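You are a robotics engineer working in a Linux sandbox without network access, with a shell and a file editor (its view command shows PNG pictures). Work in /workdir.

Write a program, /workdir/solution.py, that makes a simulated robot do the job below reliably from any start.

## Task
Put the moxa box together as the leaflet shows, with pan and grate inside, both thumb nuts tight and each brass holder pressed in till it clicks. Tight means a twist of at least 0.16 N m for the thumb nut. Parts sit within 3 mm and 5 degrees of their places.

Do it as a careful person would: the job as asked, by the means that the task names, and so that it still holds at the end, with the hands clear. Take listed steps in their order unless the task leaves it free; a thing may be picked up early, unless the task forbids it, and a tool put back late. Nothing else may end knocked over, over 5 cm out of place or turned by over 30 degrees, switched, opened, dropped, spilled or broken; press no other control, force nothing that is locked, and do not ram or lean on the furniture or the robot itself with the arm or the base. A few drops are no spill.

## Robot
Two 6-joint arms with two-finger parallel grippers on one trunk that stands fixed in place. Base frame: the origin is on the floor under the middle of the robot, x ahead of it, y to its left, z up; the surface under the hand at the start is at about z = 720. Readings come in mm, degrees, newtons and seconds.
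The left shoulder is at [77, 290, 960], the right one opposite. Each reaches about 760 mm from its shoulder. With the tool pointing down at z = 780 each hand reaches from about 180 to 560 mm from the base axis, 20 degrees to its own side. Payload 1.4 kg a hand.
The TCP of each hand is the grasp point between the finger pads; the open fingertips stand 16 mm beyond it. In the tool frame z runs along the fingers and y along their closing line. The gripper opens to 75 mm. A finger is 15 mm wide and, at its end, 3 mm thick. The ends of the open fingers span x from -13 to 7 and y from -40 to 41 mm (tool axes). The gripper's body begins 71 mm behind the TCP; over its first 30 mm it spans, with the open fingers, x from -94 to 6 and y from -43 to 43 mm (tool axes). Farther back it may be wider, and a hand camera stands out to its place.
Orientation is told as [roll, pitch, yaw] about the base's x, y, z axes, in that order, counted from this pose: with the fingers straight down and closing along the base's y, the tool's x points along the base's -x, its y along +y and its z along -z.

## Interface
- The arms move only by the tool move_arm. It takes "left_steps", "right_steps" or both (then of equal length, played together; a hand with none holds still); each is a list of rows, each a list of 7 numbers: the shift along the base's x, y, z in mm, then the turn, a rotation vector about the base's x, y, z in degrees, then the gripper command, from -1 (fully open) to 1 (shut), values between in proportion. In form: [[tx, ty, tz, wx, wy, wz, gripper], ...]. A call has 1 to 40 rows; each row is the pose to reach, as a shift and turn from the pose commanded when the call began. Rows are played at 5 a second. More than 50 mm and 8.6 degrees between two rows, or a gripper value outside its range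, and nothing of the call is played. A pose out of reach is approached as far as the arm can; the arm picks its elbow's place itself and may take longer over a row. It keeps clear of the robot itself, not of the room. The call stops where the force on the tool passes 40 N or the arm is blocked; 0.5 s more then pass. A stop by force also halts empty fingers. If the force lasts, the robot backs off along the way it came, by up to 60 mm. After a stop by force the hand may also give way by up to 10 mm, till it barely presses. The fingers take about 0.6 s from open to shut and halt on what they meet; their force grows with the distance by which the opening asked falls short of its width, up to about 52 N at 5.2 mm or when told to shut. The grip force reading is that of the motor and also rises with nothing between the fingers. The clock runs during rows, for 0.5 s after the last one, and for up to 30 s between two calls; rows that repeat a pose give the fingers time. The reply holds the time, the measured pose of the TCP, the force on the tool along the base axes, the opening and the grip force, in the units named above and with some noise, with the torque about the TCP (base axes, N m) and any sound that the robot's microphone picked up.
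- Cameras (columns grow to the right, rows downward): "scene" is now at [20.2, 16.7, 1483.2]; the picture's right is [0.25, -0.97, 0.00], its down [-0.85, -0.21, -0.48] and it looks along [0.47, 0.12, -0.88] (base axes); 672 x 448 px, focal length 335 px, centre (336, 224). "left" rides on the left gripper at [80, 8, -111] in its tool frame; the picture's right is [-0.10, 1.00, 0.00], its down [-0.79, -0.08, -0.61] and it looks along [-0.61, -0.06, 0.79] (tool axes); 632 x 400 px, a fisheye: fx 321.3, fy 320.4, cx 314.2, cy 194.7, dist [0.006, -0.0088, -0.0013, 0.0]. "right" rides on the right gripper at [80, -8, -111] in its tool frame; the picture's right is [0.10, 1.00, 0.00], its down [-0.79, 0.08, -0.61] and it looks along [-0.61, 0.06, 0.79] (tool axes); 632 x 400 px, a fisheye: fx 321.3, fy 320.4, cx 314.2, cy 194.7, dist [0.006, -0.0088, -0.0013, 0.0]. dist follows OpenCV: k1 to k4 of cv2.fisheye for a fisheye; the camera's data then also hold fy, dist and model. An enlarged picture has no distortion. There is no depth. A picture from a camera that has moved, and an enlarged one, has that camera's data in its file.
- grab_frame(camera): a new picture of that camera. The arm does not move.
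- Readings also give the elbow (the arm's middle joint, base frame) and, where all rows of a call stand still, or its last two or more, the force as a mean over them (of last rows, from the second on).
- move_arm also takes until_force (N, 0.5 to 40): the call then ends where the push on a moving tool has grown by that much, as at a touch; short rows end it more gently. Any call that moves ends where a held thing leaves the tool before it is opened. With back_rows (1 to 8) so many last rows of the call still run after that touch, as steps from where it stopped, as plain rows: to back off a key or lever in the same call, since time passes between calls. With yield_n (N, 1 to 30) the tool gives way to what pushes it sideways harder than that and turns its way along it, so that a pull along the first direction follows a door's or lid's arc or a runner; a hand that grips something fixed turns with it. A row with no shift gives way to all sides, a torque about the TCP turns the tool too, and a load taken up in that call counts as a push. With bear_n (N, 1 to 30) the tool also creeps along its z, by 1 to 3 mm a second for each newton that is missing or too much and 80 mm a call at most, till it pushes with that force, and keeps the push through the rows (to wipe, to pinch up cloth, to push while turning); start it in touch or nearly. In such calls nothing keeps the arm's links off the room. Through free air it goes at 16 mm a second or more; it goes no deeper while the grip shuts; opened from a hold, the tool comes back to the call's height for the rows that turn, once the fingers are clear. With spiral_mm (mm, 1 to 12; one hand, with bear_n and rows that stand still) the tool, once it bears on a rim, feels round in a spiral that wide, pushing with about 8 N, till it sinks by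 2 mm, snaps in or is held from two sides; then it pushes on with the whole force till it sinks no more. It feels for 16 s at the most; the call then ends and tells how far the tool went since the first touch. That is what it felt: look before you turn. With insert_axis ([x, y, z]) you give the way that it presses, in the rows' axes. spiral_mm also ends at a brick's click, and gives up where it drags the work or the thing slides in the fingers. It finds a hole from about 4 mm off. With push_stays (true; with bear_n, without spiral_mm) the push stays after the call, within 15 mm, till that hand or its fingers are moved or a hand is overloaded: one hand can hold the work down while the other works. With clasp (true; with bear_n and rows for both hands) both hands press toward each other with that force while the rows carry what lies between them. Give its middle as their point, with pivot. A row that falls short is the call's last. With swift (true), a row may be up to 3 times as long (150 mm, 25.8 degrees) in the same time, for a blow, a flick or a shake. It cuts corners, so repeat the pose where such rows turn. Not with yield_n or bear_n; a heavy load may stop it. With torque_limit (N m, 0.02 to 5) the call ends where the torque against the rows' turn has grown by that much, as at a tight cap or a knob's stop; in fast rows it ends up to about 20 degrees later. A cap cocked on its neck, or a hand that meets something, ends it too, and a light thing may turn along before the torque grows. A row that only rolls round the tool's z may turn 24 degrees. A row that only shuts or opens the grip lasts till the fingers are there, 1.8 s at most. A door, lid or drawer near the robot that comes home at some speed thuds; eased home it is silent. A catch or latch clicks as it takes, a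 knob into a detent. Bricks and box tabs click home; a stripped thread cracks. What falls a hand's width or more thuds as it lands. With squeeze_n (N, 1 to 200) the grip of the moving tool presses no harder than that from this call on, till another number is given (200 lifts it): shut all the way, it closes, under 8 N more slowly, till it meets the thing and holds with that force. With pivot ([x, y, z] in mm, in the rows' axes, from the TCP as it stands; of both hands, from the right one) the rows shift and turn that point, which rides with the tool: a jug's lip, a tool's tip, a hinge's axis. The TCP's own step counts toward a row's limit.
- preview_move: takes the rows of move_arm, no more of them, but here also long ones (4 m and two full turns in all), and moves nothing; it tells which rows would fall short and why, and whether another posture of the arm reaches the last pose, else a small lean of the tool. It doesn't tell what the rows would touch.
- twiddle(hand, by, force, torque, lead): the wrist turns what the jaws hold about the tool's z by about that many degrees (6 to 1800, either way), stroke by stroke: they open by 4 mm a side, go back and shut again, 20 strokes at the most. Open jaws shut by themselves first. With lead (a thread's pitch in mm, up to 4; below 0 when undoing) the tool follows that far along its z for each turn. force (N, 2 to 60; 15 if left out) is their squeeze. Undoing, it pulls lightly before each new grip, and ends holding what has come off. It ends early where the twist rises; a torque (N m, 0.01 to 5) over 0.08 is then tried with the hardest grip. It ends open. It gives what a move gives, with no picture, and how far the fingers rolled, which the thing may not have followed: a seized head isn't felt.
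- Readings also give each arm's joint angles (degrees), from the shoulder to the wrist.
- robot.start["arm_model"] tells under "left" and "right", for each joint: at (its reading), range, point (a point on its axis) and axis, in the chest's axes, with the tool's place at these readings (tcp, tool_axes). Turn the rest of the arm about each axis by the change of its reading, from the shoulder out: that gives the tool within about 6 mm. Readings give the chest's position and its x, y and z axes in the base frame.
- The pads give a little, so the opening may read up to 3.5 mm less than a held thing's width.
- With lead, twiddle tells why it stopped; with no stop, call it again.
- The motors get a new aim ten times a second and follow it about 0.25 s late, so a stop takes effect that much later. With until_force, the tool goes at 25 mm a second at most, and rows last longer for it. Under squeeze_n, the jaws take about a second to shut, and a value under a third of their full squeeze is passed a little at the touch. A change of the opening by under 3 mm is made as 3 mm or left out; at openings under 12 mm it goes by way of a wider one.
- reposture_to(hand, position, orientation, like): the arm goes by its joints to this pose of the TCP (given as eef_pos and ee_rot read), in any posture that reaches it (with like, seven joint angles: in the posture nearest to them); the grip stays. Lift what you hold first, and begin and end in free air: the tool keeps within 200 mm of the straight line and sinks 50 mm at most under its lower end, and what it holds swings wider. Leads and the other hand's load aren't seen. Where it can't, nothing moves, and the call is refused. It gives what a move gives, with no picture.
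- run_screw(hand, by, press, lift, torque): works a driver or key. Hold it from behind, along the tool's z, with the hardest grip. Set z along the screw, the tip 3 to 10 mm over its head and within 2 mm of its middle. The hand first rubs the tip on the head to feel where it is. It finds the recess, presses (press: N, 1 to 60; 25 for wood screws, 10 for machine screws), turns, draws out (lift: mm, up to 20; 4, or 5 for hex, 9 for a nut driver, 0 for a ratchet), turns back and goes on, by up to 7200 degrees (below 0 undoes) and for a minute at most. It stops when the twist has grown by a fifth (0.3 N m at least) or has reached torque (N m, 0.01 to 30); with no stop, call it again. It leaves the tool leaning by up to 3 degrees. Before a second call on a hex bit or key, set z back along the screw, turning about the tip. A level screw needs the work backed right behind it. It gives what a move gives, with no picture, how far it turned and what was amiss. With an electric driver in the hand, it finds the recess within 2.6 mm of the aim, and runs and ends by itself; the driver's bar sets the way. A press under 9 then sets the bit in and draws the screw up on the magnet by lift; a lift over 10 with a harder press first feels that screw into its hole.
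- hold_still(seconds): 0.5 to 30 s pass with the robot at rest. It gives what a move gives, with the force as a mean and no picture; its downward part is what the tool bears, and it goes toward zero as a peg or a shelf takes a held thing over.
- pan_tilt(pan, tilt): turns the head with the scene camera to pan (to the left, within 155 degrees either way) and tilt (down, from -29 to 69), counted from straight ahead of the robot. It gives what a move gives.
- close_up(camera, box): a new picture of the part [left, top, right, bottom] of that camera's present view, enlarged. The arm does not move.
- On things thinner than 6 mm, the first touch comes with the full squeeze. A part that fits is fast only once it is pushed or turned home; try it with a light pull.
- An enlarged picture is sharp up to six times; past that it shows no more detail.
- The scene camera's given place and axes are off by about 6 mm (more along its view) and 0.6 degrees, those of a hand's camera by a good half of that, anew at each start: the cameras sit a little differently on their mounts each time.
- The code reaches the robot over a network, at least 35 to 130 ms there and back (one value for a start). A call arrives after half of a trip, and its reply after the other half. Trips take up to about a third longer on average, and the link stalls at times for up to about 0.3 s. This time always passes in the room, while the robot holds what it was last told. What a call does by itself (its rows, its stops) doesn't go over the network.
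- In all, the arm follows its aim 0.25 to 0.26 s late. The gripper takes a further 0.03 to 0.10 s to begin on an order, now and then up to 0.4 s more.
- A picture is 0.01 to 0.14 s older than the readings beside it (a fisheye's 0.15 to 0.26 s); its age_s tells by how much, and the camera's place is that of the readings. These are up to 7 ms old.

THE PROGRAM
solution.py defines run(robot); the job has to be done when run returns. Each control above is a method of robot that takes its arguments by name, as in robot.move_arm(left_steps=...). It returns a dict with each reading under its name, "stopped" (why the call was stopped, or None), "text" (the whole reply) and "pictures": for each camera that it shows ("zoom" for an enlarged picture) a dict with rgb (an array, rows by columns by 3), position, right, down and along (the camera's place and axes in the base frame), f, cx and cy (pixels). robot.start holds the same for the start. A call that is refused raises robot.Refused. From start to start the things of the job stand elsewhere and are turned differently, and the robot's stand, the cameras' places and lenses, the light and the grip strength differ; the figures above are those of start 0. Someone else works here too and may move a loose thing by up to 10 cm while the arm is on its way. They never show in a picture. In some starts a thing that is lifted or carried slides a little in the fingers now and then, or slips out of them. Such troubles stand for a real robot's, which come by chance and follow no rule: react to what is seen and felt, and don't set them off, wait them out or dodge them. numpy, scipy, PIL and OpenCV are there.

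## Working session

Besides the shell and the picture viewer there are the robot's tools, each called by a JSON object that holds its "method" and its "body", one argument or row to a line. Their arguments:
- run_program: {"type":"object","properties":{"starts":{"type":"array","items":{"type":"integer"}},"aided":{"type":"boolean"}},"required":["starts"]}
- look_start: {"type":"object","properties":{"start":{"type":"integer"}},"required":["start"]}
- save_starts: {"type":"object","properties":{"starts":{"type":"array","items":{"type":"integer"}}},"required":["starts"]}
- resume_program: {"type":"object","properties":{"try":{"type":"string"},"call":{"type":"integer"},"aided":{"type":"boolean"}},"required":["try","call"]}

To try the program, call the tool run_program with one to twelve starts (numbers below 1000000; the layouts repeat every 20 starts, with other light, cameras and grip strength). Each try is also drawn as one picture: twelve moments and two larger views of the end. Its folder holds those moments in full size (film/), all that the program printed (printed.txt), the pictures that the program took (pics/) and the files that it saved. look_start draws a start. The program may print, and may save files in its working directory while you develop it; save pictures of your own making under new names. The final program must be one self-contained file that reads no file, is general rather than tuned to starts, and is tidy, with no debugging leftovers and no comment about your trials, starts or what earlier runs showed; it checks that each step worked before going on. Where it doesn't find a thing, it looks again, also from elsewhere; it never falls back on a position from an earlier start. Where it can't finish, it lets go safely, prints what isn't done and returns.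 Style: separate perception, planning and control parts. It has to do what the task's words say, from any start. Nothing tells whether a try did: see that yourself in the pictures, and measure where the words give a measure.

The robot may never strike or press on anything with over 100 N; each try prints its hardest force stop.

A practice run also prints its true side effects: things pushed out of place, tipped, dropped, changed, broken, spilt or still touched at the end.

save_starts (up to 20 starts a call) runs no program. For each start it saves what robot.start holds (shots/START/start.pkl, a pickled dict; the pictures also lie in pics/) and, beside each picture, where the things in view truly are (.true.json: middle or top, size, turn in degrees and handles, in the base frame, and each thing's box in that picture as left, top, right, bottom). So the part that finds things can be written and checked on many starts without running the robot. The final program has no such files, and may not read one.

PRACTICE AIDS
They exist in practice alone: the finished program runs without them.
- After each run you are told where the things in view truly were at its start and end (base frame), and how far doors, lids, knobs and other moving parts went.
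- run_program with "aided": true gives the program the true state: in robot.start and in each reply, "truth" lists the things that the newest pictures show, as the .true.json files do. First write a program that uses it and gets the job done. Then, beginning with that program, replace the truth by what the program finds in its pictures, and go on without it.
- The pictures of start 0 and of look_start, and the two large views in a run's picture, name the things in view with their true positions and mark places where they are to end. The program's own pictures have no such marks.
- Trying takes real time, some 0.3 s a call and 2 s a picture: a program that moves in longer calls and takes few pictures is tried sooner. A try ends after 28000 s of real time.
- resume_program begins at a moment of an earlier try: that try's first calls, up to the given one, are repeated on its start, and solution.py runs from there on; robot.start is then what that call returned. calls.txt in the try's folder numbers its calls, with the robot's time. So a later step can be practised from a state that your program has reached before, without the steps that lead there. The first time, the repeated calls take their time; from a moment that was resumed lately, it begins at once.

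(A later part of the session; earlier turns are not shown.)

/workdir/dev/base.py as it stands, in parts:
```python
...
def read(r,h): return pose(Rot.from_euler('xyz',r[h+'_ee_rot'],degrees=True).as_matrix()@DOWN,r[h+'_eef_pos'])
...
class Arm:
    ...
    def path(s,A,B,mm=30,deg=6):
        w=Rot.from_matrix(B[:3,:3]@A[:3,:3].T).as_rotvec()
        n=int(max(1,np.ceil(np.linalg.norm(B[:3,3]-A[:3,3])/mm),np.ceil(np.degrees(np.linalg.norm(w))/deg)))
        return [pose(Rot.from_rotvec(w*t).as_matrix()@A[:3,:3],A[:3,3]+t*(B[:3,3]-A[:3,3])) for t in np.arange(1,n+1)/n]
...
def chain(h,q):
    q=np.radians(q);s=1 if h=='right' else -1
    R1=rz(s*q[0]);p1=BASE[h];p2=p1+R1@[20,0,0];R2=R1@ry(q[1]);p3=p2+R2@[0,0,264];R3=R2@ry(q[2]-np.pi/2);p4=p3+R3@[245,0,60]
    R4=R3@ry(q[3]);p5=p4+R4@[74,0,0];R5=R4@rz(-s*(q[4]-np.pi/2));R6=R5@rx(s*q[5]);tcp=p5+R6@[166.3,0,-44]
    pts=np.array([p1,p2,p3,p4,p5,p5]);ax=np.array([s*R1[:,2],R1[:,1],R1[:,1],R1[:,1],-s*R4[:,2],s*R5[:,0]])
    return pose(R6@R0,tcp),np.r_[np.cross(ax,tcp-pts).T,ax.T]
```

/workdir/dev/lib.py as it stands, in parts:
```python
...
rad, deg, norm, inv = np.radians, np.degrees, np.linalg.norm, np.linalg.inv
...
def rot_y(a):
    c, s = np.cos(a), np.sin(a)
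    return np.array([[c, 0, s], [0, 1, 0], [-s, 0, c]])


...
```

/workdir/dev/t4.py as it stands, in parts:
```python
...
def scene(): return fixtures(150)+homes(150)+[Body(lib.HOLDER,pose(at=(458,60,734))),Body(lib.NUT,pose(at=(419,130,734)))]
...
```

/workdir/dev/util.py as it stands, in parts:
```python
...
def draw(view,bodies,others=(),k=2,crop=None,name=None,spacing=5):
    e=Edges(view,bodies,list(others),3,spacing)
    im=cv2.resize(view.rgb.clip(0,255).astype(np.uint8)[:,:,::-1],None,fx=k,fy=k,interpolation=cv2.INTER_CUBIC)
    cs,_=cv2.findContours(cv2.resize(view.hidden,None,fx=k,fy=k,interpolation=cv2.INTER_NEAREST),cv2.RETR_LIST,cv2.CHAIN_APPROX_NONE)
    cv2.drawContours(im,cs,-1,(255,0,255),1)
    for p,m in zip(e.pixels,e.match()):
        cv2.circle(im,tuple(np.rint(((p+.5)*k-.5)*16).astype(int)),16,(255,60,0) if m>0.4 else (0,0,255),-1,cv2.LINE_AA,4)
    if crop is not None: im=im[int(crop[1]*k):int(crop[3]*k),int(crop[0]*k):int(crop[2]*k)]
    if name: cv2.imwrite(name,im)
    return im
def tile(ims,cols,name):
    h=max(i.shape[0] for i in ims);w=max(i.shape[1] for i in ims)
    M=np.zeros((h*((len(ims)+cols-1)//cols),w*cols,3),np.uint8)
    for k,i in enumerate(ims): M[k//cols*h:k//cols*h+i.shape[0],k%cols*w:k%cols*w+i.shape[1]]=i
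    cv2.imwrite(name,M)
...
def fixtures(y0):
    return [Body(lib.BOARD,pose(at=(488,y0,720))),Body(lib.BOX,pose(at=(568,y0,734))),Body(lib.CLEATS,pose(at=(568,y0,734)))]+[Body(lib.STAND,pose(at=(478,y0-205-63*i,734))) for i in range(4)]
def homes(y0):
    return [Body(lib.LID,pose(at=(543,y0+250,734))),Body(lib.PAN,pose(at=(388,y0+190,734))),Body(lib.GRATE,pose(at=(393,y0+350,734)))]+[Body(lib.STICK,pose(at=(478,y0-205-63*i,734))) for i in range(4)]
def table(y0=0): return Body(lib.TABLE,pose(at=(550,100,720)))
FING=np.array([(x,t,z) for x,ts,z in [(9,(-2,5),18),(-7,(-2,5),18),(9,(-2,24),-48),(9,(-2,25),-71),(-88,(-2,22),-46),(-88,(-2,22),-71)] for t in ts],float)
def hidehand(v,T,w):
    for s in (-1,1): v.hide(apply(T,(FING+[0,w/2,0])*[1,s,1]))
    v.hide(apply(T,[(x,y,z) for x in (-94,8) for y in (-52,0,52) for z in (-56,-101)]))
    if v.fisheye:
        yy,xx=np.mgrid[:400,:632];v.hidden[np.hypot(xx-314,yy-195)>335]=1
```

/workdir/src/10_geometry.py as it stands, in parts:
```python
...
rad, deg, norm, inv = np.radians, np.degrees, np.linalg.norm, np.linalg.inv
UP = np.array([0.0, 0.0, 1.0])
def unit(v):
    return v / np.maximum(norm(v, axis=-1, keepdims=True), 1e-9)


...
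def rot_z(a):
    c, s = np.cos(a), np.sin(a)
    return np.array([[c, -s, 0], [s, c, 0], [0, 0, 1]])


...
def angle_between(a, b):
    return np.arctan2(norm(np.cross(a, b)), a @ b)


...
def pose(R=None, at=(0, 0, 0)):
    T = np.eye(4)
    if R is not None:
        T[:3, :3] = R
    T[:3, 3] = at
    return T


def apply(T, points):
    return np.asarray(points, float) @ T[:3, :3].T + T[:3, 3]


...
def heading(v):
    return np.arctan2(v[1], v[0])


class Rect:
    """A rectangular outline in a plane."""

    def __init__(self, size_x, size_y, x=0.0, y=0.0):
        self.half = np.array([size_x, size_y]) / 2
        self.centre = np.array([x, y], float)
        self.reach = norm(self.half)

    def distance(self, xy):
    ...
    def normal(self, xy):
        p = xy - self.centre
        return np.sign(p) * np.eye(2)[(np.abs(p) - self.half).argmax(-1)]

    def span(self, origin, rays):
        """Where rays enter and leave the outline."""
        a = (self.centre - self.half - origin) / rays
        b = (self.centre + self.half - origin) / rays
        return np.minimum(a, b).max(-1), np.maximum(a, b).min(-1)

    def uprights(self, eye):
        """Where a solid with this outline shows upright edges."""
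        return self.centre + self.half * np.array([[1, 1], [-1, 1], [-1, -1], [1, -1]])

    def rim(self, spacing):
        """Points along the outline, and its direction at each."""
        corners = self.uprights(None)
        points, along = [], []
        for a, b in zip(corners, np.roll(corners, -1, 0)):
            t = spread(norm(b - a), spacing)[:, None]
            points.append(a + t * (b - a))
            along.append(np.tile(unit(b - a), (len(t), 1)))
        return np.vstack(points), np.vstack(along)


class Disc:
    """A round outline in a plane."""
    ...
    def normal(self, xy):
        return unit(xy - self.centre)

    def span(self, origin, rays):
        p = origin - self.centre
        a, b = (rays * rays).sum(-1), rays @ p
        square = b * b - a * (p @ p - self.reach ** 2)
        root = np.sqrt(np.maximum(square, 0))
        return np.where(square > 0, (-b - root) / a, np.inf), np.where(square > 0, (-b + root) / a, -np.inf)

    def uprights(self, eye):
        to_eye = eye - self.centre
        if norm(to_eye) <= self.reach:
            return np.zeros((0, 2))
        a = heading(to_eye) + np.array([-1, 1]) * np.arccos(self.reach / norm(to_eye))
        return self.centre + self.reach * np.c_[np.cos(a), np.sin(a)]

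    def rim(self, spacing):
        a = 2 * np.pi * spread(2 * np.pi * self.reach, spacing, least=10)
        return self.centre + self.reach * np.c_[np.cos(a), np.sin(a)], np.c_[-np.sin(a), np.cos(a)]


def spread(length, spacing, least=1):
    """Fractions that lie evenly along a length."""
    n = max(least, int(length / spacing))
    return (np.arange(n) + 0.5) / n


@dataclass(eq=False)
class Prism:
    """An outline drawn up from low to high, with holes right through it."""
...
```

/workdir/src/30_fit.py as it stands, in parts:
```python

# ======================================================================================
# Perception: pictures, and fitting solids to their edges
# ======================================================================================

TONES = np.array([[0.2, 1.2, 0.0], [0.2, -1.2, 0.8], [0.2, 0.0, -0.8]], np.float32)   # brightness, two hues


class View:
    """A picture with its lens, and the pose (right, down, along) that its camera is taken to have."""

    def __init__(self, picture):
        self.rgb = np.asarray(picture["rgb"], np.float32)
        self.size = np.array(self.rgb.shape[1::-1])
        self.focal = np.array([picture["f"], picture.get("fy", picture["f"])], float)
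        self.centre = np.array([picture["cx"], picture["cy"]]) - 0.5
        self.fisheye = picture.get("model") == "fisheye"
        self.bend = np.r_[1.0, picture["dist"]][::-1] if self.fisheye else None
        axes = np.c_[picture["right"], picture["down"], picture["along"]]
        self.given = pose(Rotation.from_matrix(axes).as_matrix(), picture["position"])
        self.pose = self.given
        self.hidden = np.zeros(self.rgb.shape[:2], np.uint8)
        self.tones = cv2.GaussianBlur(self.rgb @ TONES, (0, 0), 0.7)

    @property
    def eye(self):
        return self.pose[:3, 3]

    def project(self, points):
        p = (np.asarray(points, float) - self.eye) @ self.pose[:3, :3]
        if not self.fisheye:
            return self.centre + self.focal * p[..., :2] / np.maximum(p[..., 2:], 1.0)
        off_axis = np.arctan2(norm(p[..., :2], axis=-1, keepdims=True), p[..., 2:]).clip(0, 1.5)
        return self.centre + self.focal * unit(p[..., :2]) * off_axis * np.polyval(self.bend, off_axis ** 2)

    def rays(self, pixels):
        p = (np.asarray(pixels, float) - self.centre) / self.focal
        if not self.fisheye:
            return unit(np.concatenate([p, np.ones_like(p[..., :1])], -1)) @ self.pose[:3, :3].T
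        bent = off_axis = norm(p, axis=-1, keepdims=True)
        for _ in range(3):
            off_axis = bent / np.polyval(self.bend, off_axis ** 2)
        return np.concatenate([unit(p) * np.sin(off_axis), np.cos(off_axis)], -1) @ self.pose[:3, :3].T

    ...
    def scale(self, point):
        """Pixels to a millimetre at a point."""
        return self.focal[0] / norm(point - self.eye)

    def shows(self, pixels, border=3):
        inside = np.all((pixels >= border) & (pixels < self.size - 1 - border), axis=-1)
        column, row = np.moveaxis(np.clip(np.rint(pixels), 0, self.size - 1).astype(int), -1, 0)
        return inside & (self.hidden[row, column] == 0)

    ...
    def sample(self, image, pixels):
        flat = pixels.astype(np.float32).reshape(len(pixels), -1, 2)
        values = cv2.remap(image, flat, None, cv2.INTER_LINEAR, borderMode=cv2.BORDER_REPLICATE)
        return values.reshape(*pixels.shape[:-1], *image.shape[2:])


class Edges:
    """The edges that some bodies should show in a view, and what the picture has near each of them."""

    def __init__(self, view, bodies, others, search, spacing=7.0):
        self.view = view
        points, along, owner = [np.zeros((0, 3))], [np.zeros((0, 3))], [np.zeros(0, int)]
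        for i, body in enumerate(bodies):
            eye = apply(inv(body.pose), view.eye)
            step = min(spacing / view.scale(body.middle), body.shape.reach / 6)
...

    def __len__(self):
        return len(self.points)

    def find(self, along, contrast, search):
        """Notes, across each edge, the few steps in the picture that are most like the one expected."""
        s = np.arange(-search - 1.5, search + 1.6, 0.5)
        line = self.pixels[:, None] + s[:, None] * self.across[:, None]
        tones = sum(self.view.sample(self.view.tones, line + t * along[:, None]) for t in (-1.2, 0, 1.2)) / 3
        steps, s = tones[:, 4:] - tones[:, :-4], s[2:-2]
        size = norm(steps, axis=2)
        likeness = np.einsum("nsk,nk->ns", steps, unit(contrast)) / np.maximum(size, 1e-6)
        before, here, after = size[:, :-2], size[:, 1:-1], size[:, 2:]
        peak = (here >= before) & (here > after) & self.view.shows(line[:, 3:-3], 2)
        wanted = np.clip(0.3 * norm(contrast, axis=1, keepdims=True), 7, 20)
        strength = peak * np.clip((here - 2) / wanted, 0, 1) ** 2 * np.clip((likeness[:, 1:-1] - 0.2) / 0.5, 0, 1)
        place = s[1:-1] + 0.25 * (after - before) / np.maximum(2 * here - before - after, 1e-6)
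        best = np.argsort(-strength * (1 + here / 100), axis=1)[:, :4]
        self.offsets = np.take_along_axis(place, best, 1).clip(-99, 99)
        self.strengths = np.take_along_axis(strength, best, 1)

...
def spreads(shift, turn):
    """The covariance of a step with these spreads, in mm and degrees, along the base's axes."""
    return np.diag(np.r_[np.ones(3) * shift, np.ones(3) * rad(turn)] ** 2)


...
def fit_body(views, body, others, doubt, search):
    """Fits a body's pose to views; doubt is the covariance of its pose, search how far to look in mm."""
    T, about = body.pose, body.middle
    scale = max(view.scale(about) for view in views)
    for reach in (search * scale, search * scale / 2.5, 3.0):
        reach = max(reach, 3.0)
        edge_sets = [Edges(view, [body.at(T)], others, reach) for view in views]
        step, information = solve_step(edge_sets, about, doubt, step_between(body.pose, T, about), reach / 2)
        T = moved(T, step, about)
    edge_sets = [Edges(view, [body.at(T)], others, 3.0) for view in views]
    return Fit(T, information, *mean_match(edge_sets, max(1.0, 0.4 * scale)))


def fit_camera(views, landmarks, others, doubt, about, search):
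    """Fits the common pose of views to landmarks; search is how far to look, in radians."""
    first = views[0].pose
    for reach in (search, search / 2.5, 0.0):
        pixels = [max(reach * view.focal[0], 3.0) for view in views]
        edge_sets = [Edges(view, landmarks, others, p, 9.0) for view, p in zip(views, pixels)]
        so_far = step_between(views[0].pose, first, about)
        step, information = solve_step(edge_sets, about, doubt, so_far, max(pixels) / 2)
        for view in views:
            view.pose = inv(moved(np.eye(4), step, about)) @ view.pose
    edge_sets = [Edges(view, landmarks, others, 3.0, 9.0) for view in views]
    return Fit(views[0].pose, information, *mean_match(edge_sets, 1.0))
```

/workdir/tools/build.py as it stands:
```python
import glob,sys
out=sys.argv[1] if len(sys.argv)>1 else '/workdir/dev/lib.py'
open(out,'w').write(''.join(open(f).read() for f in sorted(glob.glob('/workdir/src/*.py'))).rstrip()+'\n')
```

View /workdir/v/m.png

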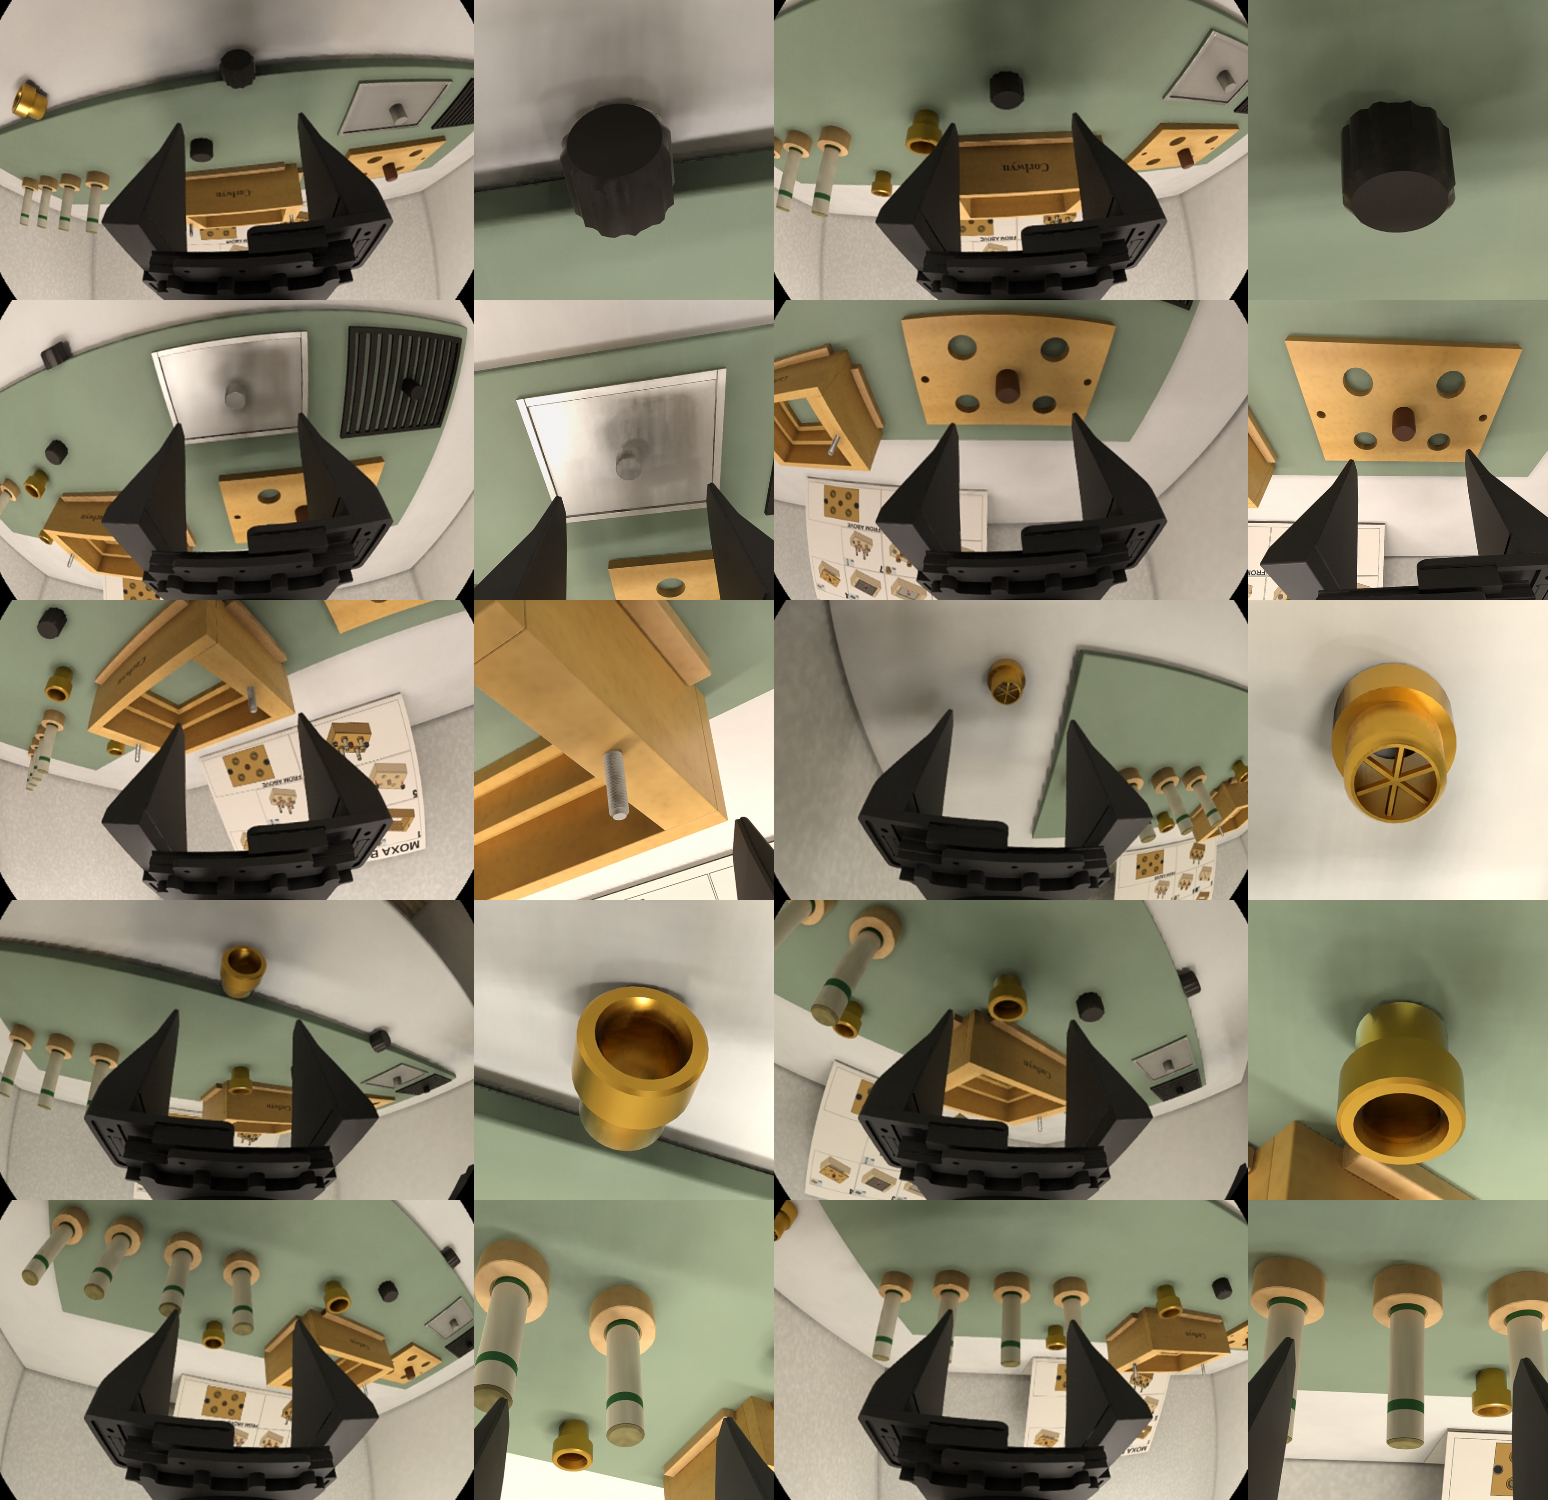

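```bash
cd /workdir && python3 - <<'E'
import pickle,numpy as np,sys,json,glob
sys.path.insert(0,'dev'); import base
np.set_printoptions(precision=2,suppress=True,linewidth=170)
for s in range(20):
    r=pickle.load(open(f'shots/{s}/start.pkl','rb'))
    o=[]
    for h in('left','right'):
        q=np.delete(r[h+'_joint angles'],2); T=base.read(r,h)
        o.append(base.chain(h,q)[0][:3,3]-T[:3,3])
    print(s,r['chest position'],np.array(r['chest axes'])[2],*o,r['head pan, tilt'],np.array(r['pictures']['scene']['position']))
L=json.load(open(glob.glob(f'shots/0/pics/*scene.true.json')[0]))
print({t['name']:t['size'] for t in L})
print(r.keys())
E
```

```text
0 [-0.1, -0.0, 960.0] [0. 0. 1.] [-0.22 -0.02 -0.28] [ 0.05 -0.13 -0.41] [14.2, 61.1] [  20.2   16.7 1483.2]
1 [0.1, 0.0, 960.0] [0. 0. 1.] [0.03 0.2  0.07] [-0.29  0.28 -0.28] [9.4, 60.1] [  22.5   11.4 1484.3]
2 [-0.0, -0.0, 960.2] [0. 0. 1.] [-0.06 -0.25  0.02] [ 0.2   0.03 -0.24] [14.0, 60.7] [  20.7   16.6 1483.7]
3 [0.1, -0.1, 959.8] [0. 0. 1.] [-0.43  0.   -0.1 ] [-0.09 -0.22 -0.28] [13.4, 59.5] [  22.3   16.3 1485.1]
4 [0.1, -0.1, 960.2] [0. 0. 1.] [-0.25  0.24  0.09] [ 0.11  0.14 -0.35] [2.6, 61.3] [  21.9    3.1 1483. ]
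5 [-0.1, 0.0, 960.1] [0. 0. 1.] [0.29 0.42 0.01] [0.07 0.25 0.01] [10.4, 60.8] [  21.5   12.3 1483.5]
6 [-0.1, 0.0, 959.8] [0. 0. 1.] [-0.12 -0.47  0.08] [-0.    0.27  0.12] [13.9, 61.1] [  20.1   16.4 1483.1]
7 [0.1, -0.1, 960.1] [0. 0. 1.] [0.24 0.03 0.11] [ 0.11 -0.04 -0.23] [20.7, 60.6] [  18.4   24.4 1483.8]
8 [-0.0, -0.1, 960.1] [0. 0. 1.] [-0.12  0.08 -0.08] [ 0.09 -0.    0.39] [16.0, 61.6] [  19.1   18.7 1482.7]
9 [-0.1, 0.0, 960.2] [0. 0. 1.] [ 0.02 -0.24  0.26] [ 0.07 -0.1  -0.05] [16.9, 60.1] [  20.4   20.2 1484.3]
10 [-0.0, -0.1, 959.7] [0. 0. 1.] [ 0.48  0.11 -0.15] [0.22 0.16 0.23] [21.5, 62.9] [  15.3   24.1 1481. ]
11 [-0.0, -0.0, 959.9] [0. 0. 1.] [-0.13 -0.01  0.26] [-0.12  0.48 -0.03] [16.7, 60.6] [  20.    19.7 1483.8]
12 [-0.1, 0.0, 959.9] [0. 0. 1.] [ 0.38  0.19 -0.08] [0.08 0.03 0.01] [11.7, 61.5] [  20.3   13.7 1482.6]
13 [0.0, -0.0, 960.1] [0. 0. 1.] [ 0.03  0.12 -0.34] [0.28 0.4  0.16] [19.2, 64.5] [  14.3   21.  1479.2]
14 [-0.1, 0.0, 960.1] [0. 0. 1.] [-0.16 -0.06  0.18] [-0.04 -0.1  -0.  ] [12.0, 60.9] [  21.    14.2 1483.4]
15 [0.0, -0.1, 960.0] [0. 0. 1.] [-0.29 -0.19  0.09] [ 0.54 -0.29  0.1 ] [14.2, 59.2] [  22.3   17.3 1485.4]
16 [-0.0, -0.0, 960.1] [0. 0. 1.] [-0.16  0.57 -0.17] [ 0.12 -0.39 -0.21] [21.0, 62.0] [  16.6   24.1 1482.1]
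17 [0.1, -0.0, 960.1] [0. 0. 1.] [ 0.44 -0.11  0.29] [0.12 0.18 0.34] [7.4, 61.5] [  21.1    8.7 1482.7]
18 [0.0, 0.2, 960.0] [0. 0. 1.] [-0.44  0.28 -0.22] [ 0.08  0.38 -0.07] [10.1, 62.2] [  19.8   11.6 1481.9]
19 [0.1, 0.0, 959.8] [0. 0. 1.] [ 0.02 -0.12 -0.07] [0.42 0.11 0.26] [7.9, 60.8] [  22.     9.3 1483.5]Traceback (most recent call last):
  File "<stdin>", line 12, in <module>
TypeError: string indices must be integers, not 'str'
```

```bash
cd /workdir && cat solution.py; tail -n 40 runs/008_start5/printed.txt | cut -c1-220; cat dev/t9.py
```

```text
import sys,os,time; sys.path.insert(0,'/workdir/dev')
from base import *
np.set_printoptions(precision=2,suppress=True,linewidth=170)
def run(robot):
    log=[];rng=np.random.default_rng(1)
    L=Arm(robot,'left');L.g=1
    T0=tool([560,150,880],-15,35)
    L.go(T0,mm=45,deg=8,hold=1)
    q0=ik('left',T0)[0];J=chain('left',q0)[1]
    up=np.degrees(np.linalg.solve(J,[0,0,10,0,0,0]))
    sg=np.array([1,1,-1,1,1,1.]);s2=np.array([1,-1,-1,1,1,1.]);lat=np.array([1,0,0,0,1,1.])
    pats={'ramp':[a*s2 for a in (1.5,1.5,1,.5,0)],'slow':[a*s2 for a in (1.5,1.2,.9,.6,.4,.2,.1,0)],
      'dith':[a*s2 for a in (1.2,1.2,-.9,-.9,.6,.6,-.35,-.35,0)],'fast':[a*s2 for a in (1.6,-1.4,1.2,-1,.8,-.6,.4,-.2,0)],
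      'peck':[a*up for a in (1.2,1.2,.8,.4,0)],'peck2':[a*up+b*lat for a,b in ((1.2,1),(1.2,-1),(1.0,.8),(.8,-.6),(.6,.5),(.4,-.3),(.2,.1),(0,0))]}
    for n,p in pats.items():
        E=[]
        for k in range(9):
            qt=q0+rng.normal(0,.25,6)
            r=L.play([chain('left',qt+d)[0] for d in p]);T=read(r,'left')
            E.append(np.r_[T[:3,3]-L.cmd[:3,3],ik('left',T)[0]-qt])
        E=np.array(E);log.append((n,E));print(n,E.mean(0)[:3],E.std(0))
    E=np.array([np.r_[read(r,'left')[:3,3],r['left_ee_rot'],r['left_joint angles']] for r in [robot.hold_still(seconds=.5) for k in range(8)]]);print(E.std(0))
    pickle.dump(log,open('log.pkl','wb'))
ramp [ 0.33 -0.89  2.78] [0.6  0.56 0.81 0.09 0.24 0.43 0.39 0.14 0.07]
slow [ 0.33 -1.24  2.82] [0.37 0.43 0.9  0.06 0.16 0.2  0.18 0.16 0.12]
dith [-0.45  0.33 -0.42] [0.57 0.55 1.17 0.07 0.16 0.31 0.24 0.14 0.13]
fast [-0.46  0.44 -0.81] [0.46 0.68 0.83 0.1  0.1  0.21 0.21 0.11 0.07]
peck [ 0.96 -0.21  2.6 ] [0.26 0.79 0.97 0.07 0.11 0.18 0.22 0.17 0.09]
peck2 [1.07 0.13 3.41] [0.39 0.57 0.64 0.08 0.06 0.12 0.12 0.12 0.09]
[0. 0. 0. 0. 0. 0. 0. 0. 0. 0. 0. 0. 0.]
from util import *
import base
v=View(loadpic('runs/004_start0/pics/003_scene.png'))
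print('table corners',v.on_level(np.array([[188,187],[531,226],[660,440],[95,290]]),720))
ims=[]
for s in (2,4,9,13):
    d=pickle.load(open(f'shots/{s}/start.pkl','rb'));v=View(d['pictures']['scene']);im=np.ascontiguousarray(d['pictures']['scene']['rgb'][:,:,::-1])
    for y in range(-700,1001,100):
        for x in range(100,1101,100):
            uv=v.project([x,y,720]);cv2.circle(im,tuple(np.rint(uv).astype(int)),1,(0,0,255) if x%500 and y%500 else (255,0,0),-1)
    ims.append(im)
tile(ims,2,'v/a.png')
for h in ('left','right'):
    M=0;C=[]
    for s in range(20):
        d=pickle.load(open(f'shots/{s}/start.pkl','rb'));v=View(d['pictures'][h]);C.append(inv(base.read(d,h))@v.given)
        g=v.rgb.max(2);M=M+(g<0.5*np.percentile(g,70))/20
    v.pose=pose(Rotation.from_matrix([c[:3,:3] for c in C]).mean().as_matrix(),np.mean([c[:3,3] for c in C],0));print(h,v.pose[:3].round(4).tolist(),np.std([c[:3,3] for c in C],0))
    M=cv2.GaussianBlur(M,(0,0),.7)
    for side,(a,b) in ((-1,(110,316)),(1,(316,530))):
        o=[];n=[]
        for row in range(146,300,8):
            l=M[row,a:b]>.5
            if not l.any(): continue
            i=np.flatnonzero(l);lo,hi=a+i[0]-.5,a+i[-1]+.5
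            out,inn=(lo,hi) if side<0 else (hi,lo)
            d=v.rays(np.array([out,row]));P=v.eye+d*(7-v.eye[0])/d[0];o.append((round(P[2]),round(abs(P[1])-37.5,1)))
            d=v.rays(np.array([inn,row]));P=v.eye+d*(side*37.5-v.eye[1])/d[1];n.append((round(P[0]),round(P[2])))
        print(' outer z,t',np.array(o).tolist());print(' inner x,z',n)
```

```bash
cd /workdir && python3 - <<'E'
s=open('src/10_geometry.py').read()
a=s.index('@dataclass(eq=False)\nclass Prism')
s=s[:a]+'''def raised(xy, z):
    return np.c_[xy, np.broadcast_to(z, len(xy))]


def slab_distance(side, z, low, high):
    """The distance from an upright solid, given the distance from its outline."""
    end = np.maximum(low - z, z - high)
    return np.hypot(np.maximum(side, 0), np.maximum(end, 0)) + np.minimum(np.maximum(side, end), 0)


@dataclass(eq=False)
class Prism:
    """An outline drawn up from low to high, with holes right through it."""
    outline: object
    low: float
    high: float
    finish: tuple
    holes: tuple = ()
    sharp: bool = True          # whether its edges are exact enough to measure by

    def distance(self, points):
        side = self.outline.distance(points[..., :2])
        for hole in self.holes:
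            side = np.maximum(side, -hole.distance(points[..., :2]))
        return slab_distance(side, points[..., 2], self.low, self.high)

    def hit(self, origin, rays):
        """How far each ray goes till it meets the solid, and the normal and finish there."""
        a, b = (self.low - origin[2]) / rays[:, 2], (self.high - origin[2]) / rays[:, 2]
        enter, leave = self.outline.span(origin[:2], rays[:, :2])
        near, far = np.maximum(np.minimum(a, b), enter), np.minimum(np.maximum(a, b), leave)
        met = np.flatnonzero((near < far) & (near > 0))
        depth, normals = np.full(len(rays), np.inf), np.zeros((len(rays), 3))
        if len(met):
            rays, near, far, side = rays[met], near[met], far[met], near[met] == enter[met]
            facing = np.outer(-np.sign(rays[:, 2]) * ~side, UP)
            facing[side, :2] = self.outline.normal(origin[:2] + near[side, None] * rays[side, :2])
            for hole in self.holes:
                enter, leave = hole.span(origin[:2], rays[:, :2])
                inside = (enter <= near) & (near <= leave)
                near = np.where(inside, leave, near)
                facing[inside] = raised(-hole.normal(origin[:2] + near[inside, None] * rays[inside, :2]), 0)
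            depth[met], normals[met] = np.where(near < far, near, np.inf), facing
        return depth, normals, np.broadcast_to(self.finish, (len(depth), 4))

    def edges(self, eye, spacing):
        """Points on all edges that may show from the eye, and the edge's direction at each."""
        for outline in (self.outline, *self.holes):
            xy, direction = outline.rim(spacing)
            yield raised(xy, self.low), raised(direction, 0)
            yield raised(xy, self.high), raised(direction, 0)
            for corner in outline.uprights(eye[:2]):
                yield line(np.r_[corner, self.low], np.r_[corner, self.high], spacing)

    def skin(self, spacing):
        xy = self.outline.rim(spacing)[0]
        return np.vstack([raised(xy, self.low), raised(xy, self.high)])


class Lathe:
    """A turned solid. Its profile lists (radius, z, finish up to the next point): out, up and back in."""
    sharp = True

    def __init__(self, profile, x=0.0, y=0.0):
        self.corners = np.array([p[:2] for p in profile], float)
        self.finishes = np.array([p[2] for p in profile[:-1]], float)
        self.starts, self.runs = self.corners[:-1], np.diff(self.corners, axis=0)
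        self.normals = unit(self.runs[:, ::-1] * [1, -1])
        self.levels = (self.normals * self.starts).sum(1)
        self.low, self.high = self.corners[:, 1].min(), self.corners[:, 1].max()
        self.outline = Disc(2 * self.corners[:, 0].max(), x, y)
        self.origin = np.array([x, y, 0.0])
        self.drums = [(max(a[0], b[0]), a[1], b[1]) for a, b in zip(self.corners, self.corners[1:]) if b[1] > a[1]]

    def distance(self, points):
        """The distance from the solid with its bore filled."""
        r = norm(points[..., :2] - self.origin[:2], axis=-1)
        return np.min([slab_distance(r - radius, points[..., 2], *ends) for radius, *ends in self.drums], axis=0)

    def hit(self, origin, rays):
        o, (nr, nz) = origin - self.origin, self.normals.T
        rest, climb = self.levels - nz * o[2], nz * rays[:, 2:]
        a = nr ** 2 * (rays[:, :2] ** 2).sum(1, keepdims=True) - climb ** 2
        b = nr ** 2 * (rays[:, :2] @ o[:2])[:, None] + climb * rest
        root = np.sqrt(np.maximum(b * b - a * (nr ** 2 * (o[:2] @ o[:2]) - rest ** 2), 0))
        t = np.stack([-b - root, -b + root], 1) / a[:, None]
        x, y, z = (o[k] + t * rays[:, k, None, None] for k in range(3))
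        dr, dz = np.hypot(x, y) - self.starts[:, 0], z - self.starts[:, 1]
        share = (dr * self.runs[:, 0] + dz * self.runs[:, 1]) / (self.runs ** 2).sum(1)
        t = np.where((np.abs(dr * nr + dz * nz) < 1e-3) & (np.abs(share - 0.5) <= 0.5) & (t > 0), t, np.inf).min(1)
        depth, face = t.min(1), t.argmin(1)
        outward = unit(o[:2] + np.minimum(depth, 1e4)[:, None] * rays[:, :2])
        return depth, np.c_[outward * nr[face, None], nz[face]], self.finishes[face]

    def edges(self, eye, spacing):
        for r, z in self.corners[self.corners[:, 0] > 0]:
            xy, direction = Disc(2 * r).rim(spacing)
            yield self.origin + raised(xy, z), raised(direction, 0)
        eye = eye - self.origin
        for start, run, (nr, nz), level in zip(self.starts, self.runs, self.normals, self.levels):
            if abs(level - nz * eye[2]) < nr * norm(eye[:2]):
                for a in heading(eye) + np.array([-1, 1]) * np.arccos((level - nz * eye[2]) / nr / norm(eye[:2])):
                    yield line(*(self.origin + rot_z(a) @ [r, 0, z] for r, z in (start, start + run)), spacing)

    def skin(self, spacing):
        return self.origin + np.vstack([raised(Disc(2 * r).rim(spacing)[0], z) for r, low, high in self.drums
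                                        for z in np.linspace(low, high, 2 + int((high - low) / spacing))])


class Shape:
    """A rigid thing made of solids; its z is up and its origin under its middle."""

    def __init__(self, name, *solids):
        self.name, self.solids = name, solids
        low, self.height = min(s.low for s in solids), max(s.high for s in solids)
        self.middle = UP * (low + self.height) / 2
        self.radius = max(norm(s.outline.centre) + s.outline.reach for s in solids)
        self.reach = np.hypot(self.radius, (self.height - low) / 2)
        self.round = all(isinstance(s, Lathe) for s in solids)
        self.skin = np.vstack([s.skin(max(6.0, self.radius / 12)) for s in solids])


@dataclass(eq=False)
class Body:
    """A shape at a pose."""
    shape: Shape
    pose: np.ndarray

    @property
    def middle(self):
        return apply(self.pose, self.shape.middle)

    @property
    def axis(self):
        return self.pose[:3, 2]

    @property
    def tilt(self):
        return angle_between(self.axis, UP)

    @property
    def skin(self):
        return apply(self.pose, self.shape.skin)

    def at(self, T):
        return Body(self.shape, T)

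    def distance(self, points):
        local = (points - self.pose[:3, 3]) @ self.pose[:3, :3]
        return np.min([s.distance(local) for s in self.shape.solids], axis=0)


def cast(bodies, eye, rays):
    """What unit rays from the eye meet: depth, shaded finish and the body's index (-1: nothing)."""
    depth, look, index = np.full(len(rays), np.inf), np.zeros((len(rays), 4)), np.full(len(rays), -1)
    for i, body in enumerate(bodies):
        to_middle = body.middle - eye
        near = np.flatnonzero(to_middle @ to_middle - (rays @ to_middle) ** 2 < body.shape.reach ** 2)
        if not len(near):
            continue
        R = body.pose[:3, :3]
        origin, local = (eye - body.pose[:3, 3]) @ R, rays[near] @ R + 1e-12
        for solid in body.shape.solids:
            t, normals, finishes = solid.hit(origin, local)
            first = t < depth[near]
            k = near[first]
            depth[k], index[k], look[k] = t[first], i, finishes[first]
            look[k, :3] *= 0.62 + 0.38 * np.maximum(normals[first] @ R[2], -0.5)[:, None]
    return depth, look, index
'''
s=s.replace('''        corners = self.uprights(None)
        points, along = [], []
        for a, b in zip(corners, np.roll(corners, -1, 0)):
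            t = spread(norm(b - a), spacing)[:, None]
            points.append(a + t * (b - a))
            along.append(np.tile(unit(b - a), (len(t), 1)))
        return np.vstack(points), np.vstack(along)
''','''        corners = self.uprights(None)
        return stacked(line(a, b, spacing) for a, b in zip(corners, np.roll(corners, -1, 0)))
''')
sp='''def spread(length, spacing, least=1):
    """Fractions that lie evenly along a length."""
    n = max(least, int(length / spacing))
    return (np.arange(n) + 0.5) / n


'''
s=s.replace(sp,'')
s=s.replace('class Rect:',sp+'''def line(a, b, spacing):
    """Points along a straight edge, and its direction at each."""
    t = spread(norm(b - a), spacing)[:, None]
    return a + t * (b - a), np.tile(unit(b - a), (len(t), 1))


def stacked(groups):
    """Joins tuples of arrays, column by column."""
    return [np.concatenate(column) for column in zip(*groups)]


class Rect:''')
open('src/10_geometry.py','w').write(s)

open('src/20_kit.py','w').write('''

# ======================================================================================
# The kit: what each thing looks like, and where it belongs
# ======================================================================================

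# A finish is red, green, blue and gloss; a glossy face may look brighter or darker than its colour.
WOOD, BEECH, WALNUT = (240, 190, 108, 0), (232, 186, 132, 0), (115, 68, 48, 0)
GREEN, WHITE, BLACK = (148, 163, 135, 0), (232, 227, 216, 0), (52, 50, 50, 0)
PAPER, BAND, HERB = (255, 250, 228, 0), (50, 115, 70, 0), (160, 148, 95, 0)
STEEL, BRASS = (205, 201, 192, 0.7), (200, 146, 30, 0.45)

HOLES = [(x, y) for x in (33, -33) for y in (-40, 40)]      # for the holders, from the box's middle
STUDS = [(0, -79), (0, 79)]
BOX_HEIGHT, LID_TOP = 60.0, 70.0


def peg(diameter, low, high, finish, x=0.0, y=0.0):
    return Lathe([(diameter / 2, low, finish), (diameter / 2, high, finish), (0, high, None)], x, y)


ROOM = Shape("room", Prism(Rect(900, 1300, 100), -30, 0, WHITE, sharp=False))
BOARD = Shape("board", Prism(Rect(320, 860), 0, 14, GREEN))
CLEATS = Shape("cleats", *[Prism(Rect(10, 144, x, 0), 0, 8, BEECH) for x in (-69.5, 69.5)],
               *[Prism(Rect(92, 10, 0, y), 0, 8, BEECH) for y in (-95.5, 95.5)])
STAND = Shape("stand", Prism(Disc(37), 0, 18, BEECH, (Disc(21),)))
BOX = Shape("box", Prism(Rect(128, 180), 0, 8, WOOD, (Rect(76, 104),)),
            Prism(Rect(128, 180), 8, 28, WOOD, (Rect(92, 120),)),
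            Prism(Rect(128, 180), 28, BOX_HEIGHT, WOOD, (Rect(108, 136),)),
            *[peg(6, BOX_HEIGHT, 82, STEEL, *xy) for xy in STUDS])
PAN = Shape("pan", Prism(Rect(90, 118), 0, 1.5, STEEL), Prism(Rect(90, 118), 1.5, 3, STEEL, (Rect(82, 110),)),
            peg(16, 1.5, 18, STEEL))
GRATE = Shape("grate", Prism(Rect(106, 134), 0, 3, BLACK), peg(16, 3, 18, BLACK))
LID = Shape("lid", Prism(Rect(128, 180), 0, 10, WOOD, (*[Disc(25.5, *xy) for xy in HOLES],
                                                       *[Disc(8, *xy) for xy in STUDS])), peg(22, 10, 36, WALNUT))
NUT = Shape("thumb nut", Lathe([(0, 0, BLACK), (12, 0, BLACK), (12, 16.5, BLACK), (10.8, 18, BLACK), (0, 18, None)]))
HOLDER = Shape("brass holder", Lathe([(11, 0, BRASS), (12.5, 1.5, BRASS), (12.5, 18, BRASS), (15.5, 18, BRASS),
                                      (15.5, 31, BRASS), (14.5, 32, BRASS), (11, 32, BRASS), (10.5, 0, BRASS),
                                      (11, 0, None)]))
STICK = Shape("moxa stick", Lathe([(0, 0, HERB), (9, 0, PAPER), (9, 17, BAND), (9, 22, PAPER), (9, 68, BAND),
                                   (9, 73, PAPER), (9, 90, HERB), (0, 90, None)]))
''')

s=open('src/30_fit.py').read()
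a=s.index('class Edges:');b=s.index('    def __len__')
s=s[:a]+'''def expected_edges(view, bodies, others, spacing=7.0):
    """The edges that some bodies should show in a view: points, directions, steps in tone, and gloss."""
    found = [(np.zeros((0, 3)), np.zeros((0, 3)))]
    for body in bodies:
        eye = apply(inv(body.pose), view.eye)
        step = min(spacing / view.scale(body.middle), body.shape.reach / 6)
        found += [(apply(body.pose, points), along @ body.pose[:3, :3].T) for solid in body.shape.solids
                  if solid.sharp for points, along in solid.edges(eye, step)]
    points, along = stacked(found)
    pixels, across = view.project(points), view.across(points, along)
    keep = np.flatnonzero(view.shows(pixels + 2 * across) & view.shows(pixels - 2 * across))
    everything = [*bodies, *others]
    depth = cast(everything, view.eye, unit(points[keep] - view.eye))[0]
    keep = keep[depth > norm(points[keep] - view.eye, axis=1) - 0.7]
    _, looks, index = cast(everything, view.eye, view.rays(np.vstack([pixels[keep] + s * across[keep]
                                                                      for s in (-1.3, 1.3)])))
    looks, index = looks.reshape(2, -1, 4), index.reshape(2, -1)
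    contrast, gloss = (looks[1] - looks[0])[:, :3] @ TONES, looks[..., 3].max(0)
    clear = (norm(contrast, axis=1) > 9) | ((gloss > 0) & (index[0] != index[1]))
    clear &= index.min(0) >= 0
    return points[keep[clear]], along[keep[clear]], contrast[clear], gloss[clear]


class Edges:
    """Expected edges, and the steps in a picture that lie within some pixels of each."""

    def __init__(self, view, search, points, along, contrast, gloss):
        self.view, self.points = view, points
        self.pixels, self.across = view.project(points), view.across(points, along)
        self.offsets = self.strengths = np.zeros((0, 1))
        if len(points):
            self.find(contrast, gloss, search)

'''+s[b:]
s=s.replace('''    def find(self, along, contrast, search):''','''    def find(self, contrast, gloss, search):''')
s=s.replace('''        line = self.pixels[:, None] + s[:, None] * self.across[:, None]
        tones = sum(self.view.sample(self.view.tones, line + t * along[:, None]) for t in (-1.2, 0, 1.2)) / 3
''','''        path = self.pixels[:, None] + s[:, None] * self.across[:, None]
        along = self.across[:, None, ::-1] * [-1, 1]
        tones = sum(self.view.sample(self.view.tones, path + t * along) for t in (-1.2, 0, 1.2)) / 3
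''').replace('self.view.shows(line[:, 3:-3], 2)','self.view.shows(path[:, 3:-3], 2)')
s=s.replace('''np.maximum(size, 1e-6)
''','''np.maximum(size, 1e-6)
        likeness = np.maximum(likeness, gloss[:, None])
''',1)
s=s.replace('''    def rays(self, pixels):''','''    def across(self, points, along):
        """The direction in the picture that is square to each edge."""
        return unit(self.project(points + 0.1 * along) - self.project(points))[:, ::-1] * [1, -1]

    def rays(self, pixels):''')
s=s.replace("Edges(view, [body.at(T)], others, reach)","Edges(view, reach, *expected_edges(view, [body.at(T)], others))")
s=s.replace("Edges(view, [body.at(T)], others, 3.0)","Edges(view, 3.0, *expected_edges(view, [body.at(T)], others))")
s=s.replace("Edges(view, landmarks, others, p, 9.0)","Edges(view, p, *expected_edges(view, landmarks, others, 9.0))")
s=s.replace("Edges(view, landmarks, others, 3.0, 9.0)","Edges(view, 3.0, *expected_edges(view, landmarks, others, 9.0))")
open('src/30_fit.py','w').write(s)
s=open('dev/util.py').read()
s=s.replace("e=Edges(view,bodies,list(others),3,spacing)","e=Edges(view,3,*expected_edges(view,bodies,list(others),spacing))").replace("lib.TABLE,pose(at=(550,100,720))","lib.ROOM,pose(at=(488,150,720))")
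open('dev/util.py','w').write(s)
E
python3 tools/build.py; cat dev/t7.py; python3 - <<'E'
import json,glob
L=json.load(open(glob.glob(f'/workdir/shots/0/pics/*scene.true.json')[0]))
print({t['name']:t['size'] for t in L['things']} if 'things' in L else L.keys())
E
```

```text
from util import *
import base
out=pickle.load(open('dev/obs.pkl','rb'))
def chain(h,q):
    q=rad(q);s=1 if h=='right' else -1
    R1=rot_z(s*q[0]);p1=base.BASE[h];p2=p1+R1@[20,0,0];R2=R1@rot_y(q[1]);p3=p2+R2@[0,0,264];R3=R2@rot_y(q[2]-np.pi/2);p4=p3+R3@[245,0,60]
    R4=R3@rot_y(q[3]);p5=p4+R4@[74,0,0];R5=R4@rot_z(-s*(q[4]-np.pi/2));R6=R5@rot_x(s*q[5]);tcp=p5+R6@[166.3,0,-44]
    return np.array([p1,p2,p3,p4,p5,p5]),np.array([R1[:,2],R1[:,1],R1[:,1],R1[:,1],R4[:,2],R5[:,0]]),tcp,R6
for h,T,G,P,I,r in out:
    q=base.ik(h,T)[0];pts,ax,tcp,R6=chain(h,q)
    J=np.r_[np.cross(ax,tcp-pts).T,ax.T]
    s=step_between(G,P,tcp)
    C=inv(T)@G
    sd=np.sqrt(np.diag(inv(J.T@I@J)))
    print(h[0],np.round(q),'dq',deg(np.linalg.solve(J,s)),'sd',deg(sd).max().round(2),'cam',C[:3,3].round(1))
{'ash pan': [118.0, 90.0, 18.0], 'ember grate': [134.0, 106.0, 18.0], 'moxa box lid': [180.0, 128.0, 36.0], 'moxa stick': [18.0, 18.0, 90.0], 'thumb nut': [25.0, 25.0, 18.0], 'brass holder': [31.0, 31.0, 32.0], 'moxa box work board': [860.0, 320.0, 32.0], 'moxa box': [180.0, 128.0, 82.0]}
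```

```bash
cd /workdir && cat > dev/u1.py <<'E'
from util import *
import base
L=pickle.load(open('runs/006_start0/log.pkl','rb'))
fx=fixtures(150);tb=table();hm=homes(150)
out=[]
for i,(n,h,r,f,z) in enumerate(L):
    if n=='grip': continue
    v,zv=View(f),View(z)
    if h!='scene':
        T=base.read(r,h);hidehand(v,T,75);hidehand(zv,T,75)
    ab=v.eye+v.pose[:3,2]*(250 if h!='scene' else 800)
    t=time.time()
    F=fit_camera([v],fx+hm[:1],[tb]+hm[1:],spreads(10,3),ab,0.1 if h!='scene' else .03)
    F=fit_camera([v],fx+hm[:1],[tb]+hm[1:],spreads(10,3),ab,0.02)
    zv.pose=v.pose
    print(i,n,h,round(F.match,2),F.count,round(time.time()-t,2),np.sqrt(np.diag(inv(F.information)))*[1,1,1,57,57,57])
    out.append((i,n,h,v,zv))
pickle.dump(out,open('dev/views6.pkl','wb'))
E
PYTHONPATH=dev python3 dev/u1.py
```

```text
Traceback (most recent call last):
  File "/workdir/dev/u1.py", line 1, in <module>
    from util import *
  File "/workdir/dev/util.py", line 2, in <module>
    import lib
  File "/workdir/dev/lib.py", line 9, in <module>
    import cv2
ModuleNotFoundError: No module named 'cv2'
```

```bash
cd /workdir && echo $PYTHONPATH; python3 dev/u1.py
```

```text
0 nutlying left 0.82 582 0.25 [0.27 0.4  0.19 0.03 0.08 0.06]
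1 nutlying left 0.79 313 0.17 [0.08 0.4  0.41 0.05 0.12 0.03]
2 nutlying left 0.82 293 0.2 [0.19 0.39 0.42 0.05 0.13 0.04]
3 nut left 0.92 439 0.22 [0.16 0.29 0.09 0.03 0.08 0.06]
4 pan left 0.88 349 0.19 [0.09 0.2  0.14 0.03 0.1  0.03]
5 pan left 0.79 437 0.21 [0.21 0.2  0.13 0.02 0.07 0.05]
6 grate left 0.85 284 0.19 [0.27 0.16 0.19 0.04 0.07 0.07]
7 grate left 0.89 224 0.12 [0.19 0.19 0.25 0.12 0.07 0.09]
8 lid left 0.87 538 0.2 [0.11 0.09 0.15 0.05 0.09 0.04]
9 lid left 0.84 475 0.21 [0.11 0.09 0.1  0.03 0.06 0.06]
10 box left 0.84 703 0.28 [0.13 0.14 0.15 0.04 0.07 0.04]
11 box left 0.91 692 0.28 [0.12 0.1  0.12 0.04 0.06 0.04]
12 pan scene 0.71 752 0.23 [0.51 0.54 0.82 0.17 0.29 0.1 ]
13 grate scene 0.71 752 0.22 [0.51 0.54 0.82 0.17 0.29 0.1 ]
14 lid scene 0.71 752 0.23 [0.51 0.54 0.82 0.17 0.29 0.1 ]
15 box scene 0.71 752 0.22 [0.51 0.54 0.82 0.17 0.29 0.1 ]
16 nutlying scene 0.71 752 0.22 [0.51 0.54 0.82 0.17 0.29 0.1 ]
17 holderlying scene 0.71 752 0.19 [0.51 0.54 0.82 0.17 0.29 0.1 ]
18 holderdown scene 0.71 752 0.22 [0.51 0.54 0.82 0.17 0.29 0.1 ]
19 stick scene 0.71 752 0.21 [0.51 0.54 0.82 0.17 0.29 0.1 ]
20 holderdown right 0.81 308 0.19 [0.31 0.24 0.43 0.09 0.17 0.06]
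21 holderdown right 0.76 325 0.2 [0.42 0.26 0.31 0.06 0.09 0.07]
22 holderlying right 0.78 440 0.22 [0.4  0.27 0.29 0.03 0.1  0.05]
23 holderlying right 0.73 320 0.19 [0.15 0.21 0.55 0.06 0.15 0.05]
24 holder right 0.82 336 0.2 [0.1  0.08 0.11 0.04 0.07 0.04]
25 stick right 0.83 613 0.2 [0.15 0.09 0.16 0.03 0.1  0.03]
26 stick right 0.84 549 0.24 [0.2  0.09 0.13 0.04 0.09 0.06]
```

```bash
cd /workdir && cat > dev/u2.py <<'E'
from util import *
V={o[0]:o for o in pickle.load(open('dev/views6.pkl','rb'))}
fx=fixtures(150);tb=table();hm=homes(150);env=fx+[tb]
def cen(shape,c,R): return Body(shape,pose(R,np.array(c)-R@shape.middle))
cases=[([0,1,2],cen(NUT,(319,183,732),rot_y(rad(-88)))),([3],cen(NUT,(419,130,743),np.eye(3))),
 ([20,21],cen(HOLDER,(358,-338,736),rot_y(np.pi))),([22,23],cen(HOLDER,(299,-14,734),rot_z(rad(10))@rot_y(rad(-81)))),([24],cen(HOLDER,(458,60,750),np.eye(3))),
 ([25,26],hm[4]),([4,5],hm[1]),([6,7],hm[2]),([8,9],hm[0])]
ims=[]
for ids,b in cases:
    vs=[V[i][4] for i in ids]
    if len(ids)==1: d=spreads([3,3,.1],[.2,.2,.1])
    else: d=spreads(3,[10,10,10])
    F=fit_body(vs,b,env,d,4);F=fit_body(vs,b.at(F.pose),env,d,1);b=b.at(F.pose)
    print(b.shape.name,b.middle,b.axis,round(F.match,2),F.count,[round(v.scale(b.middle),1) for v in vs])
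    for v in vs[:2]: ims.append(draw(v,[b],env,k=1))
tile([i[100:560,90:550] for i in ims[:9]],3,'v/a.png');tile(ims[9:],3,'v/b.png')
E
python3 dev/u2.py
```

```text
thumb nut [318.23 183.63 732.91] [-1.    0.01  0.09] 0.39 486 [np.float64(8.8), np.float64(9.4), np.float64(9.1)]
thumb nut [417.4  130.11 743.75] [-0.   -0.02  1.  ] 0.57 156 [np.float64(9.3)]
brass holder [ 357.37 -338.93  736.86] [-0.03  0.   -1.  ] 0.45 1167 [np.float64(8.2), np.float64(8.6)]
brass holder [303.43 -12.11 729.32] [-0.98 -0.18  0.08] 0.27 610 [np.float64(7.7), np.float64(8.6)]
brass holder [458.17  60.28 749.84] [-0. -0.  1.] 0.67 393 [np.float64(8.2)]
moxa stick [ 476.51 -117.9   780.81] [0.04 0.   1.  ] 0.74 321 [np.float64(4.1), np.float64(4.1)]
pan [388.7  340.31 743.22] [ 0.01 -0.    1.  ] 0.62 899 [np.float64(3.3), np.float64(3.3)]
grate [392.98 500.63 744.2 ] [ 0.01 -0.    1.  ] 0.77 540 [np.float64(3.1), np.float64(3.0)]
lid [543.1  400.37 752.23] [-0. -0.  1.] 0.82 981 [np.float64(2.1), np.float64(4.3)]
```

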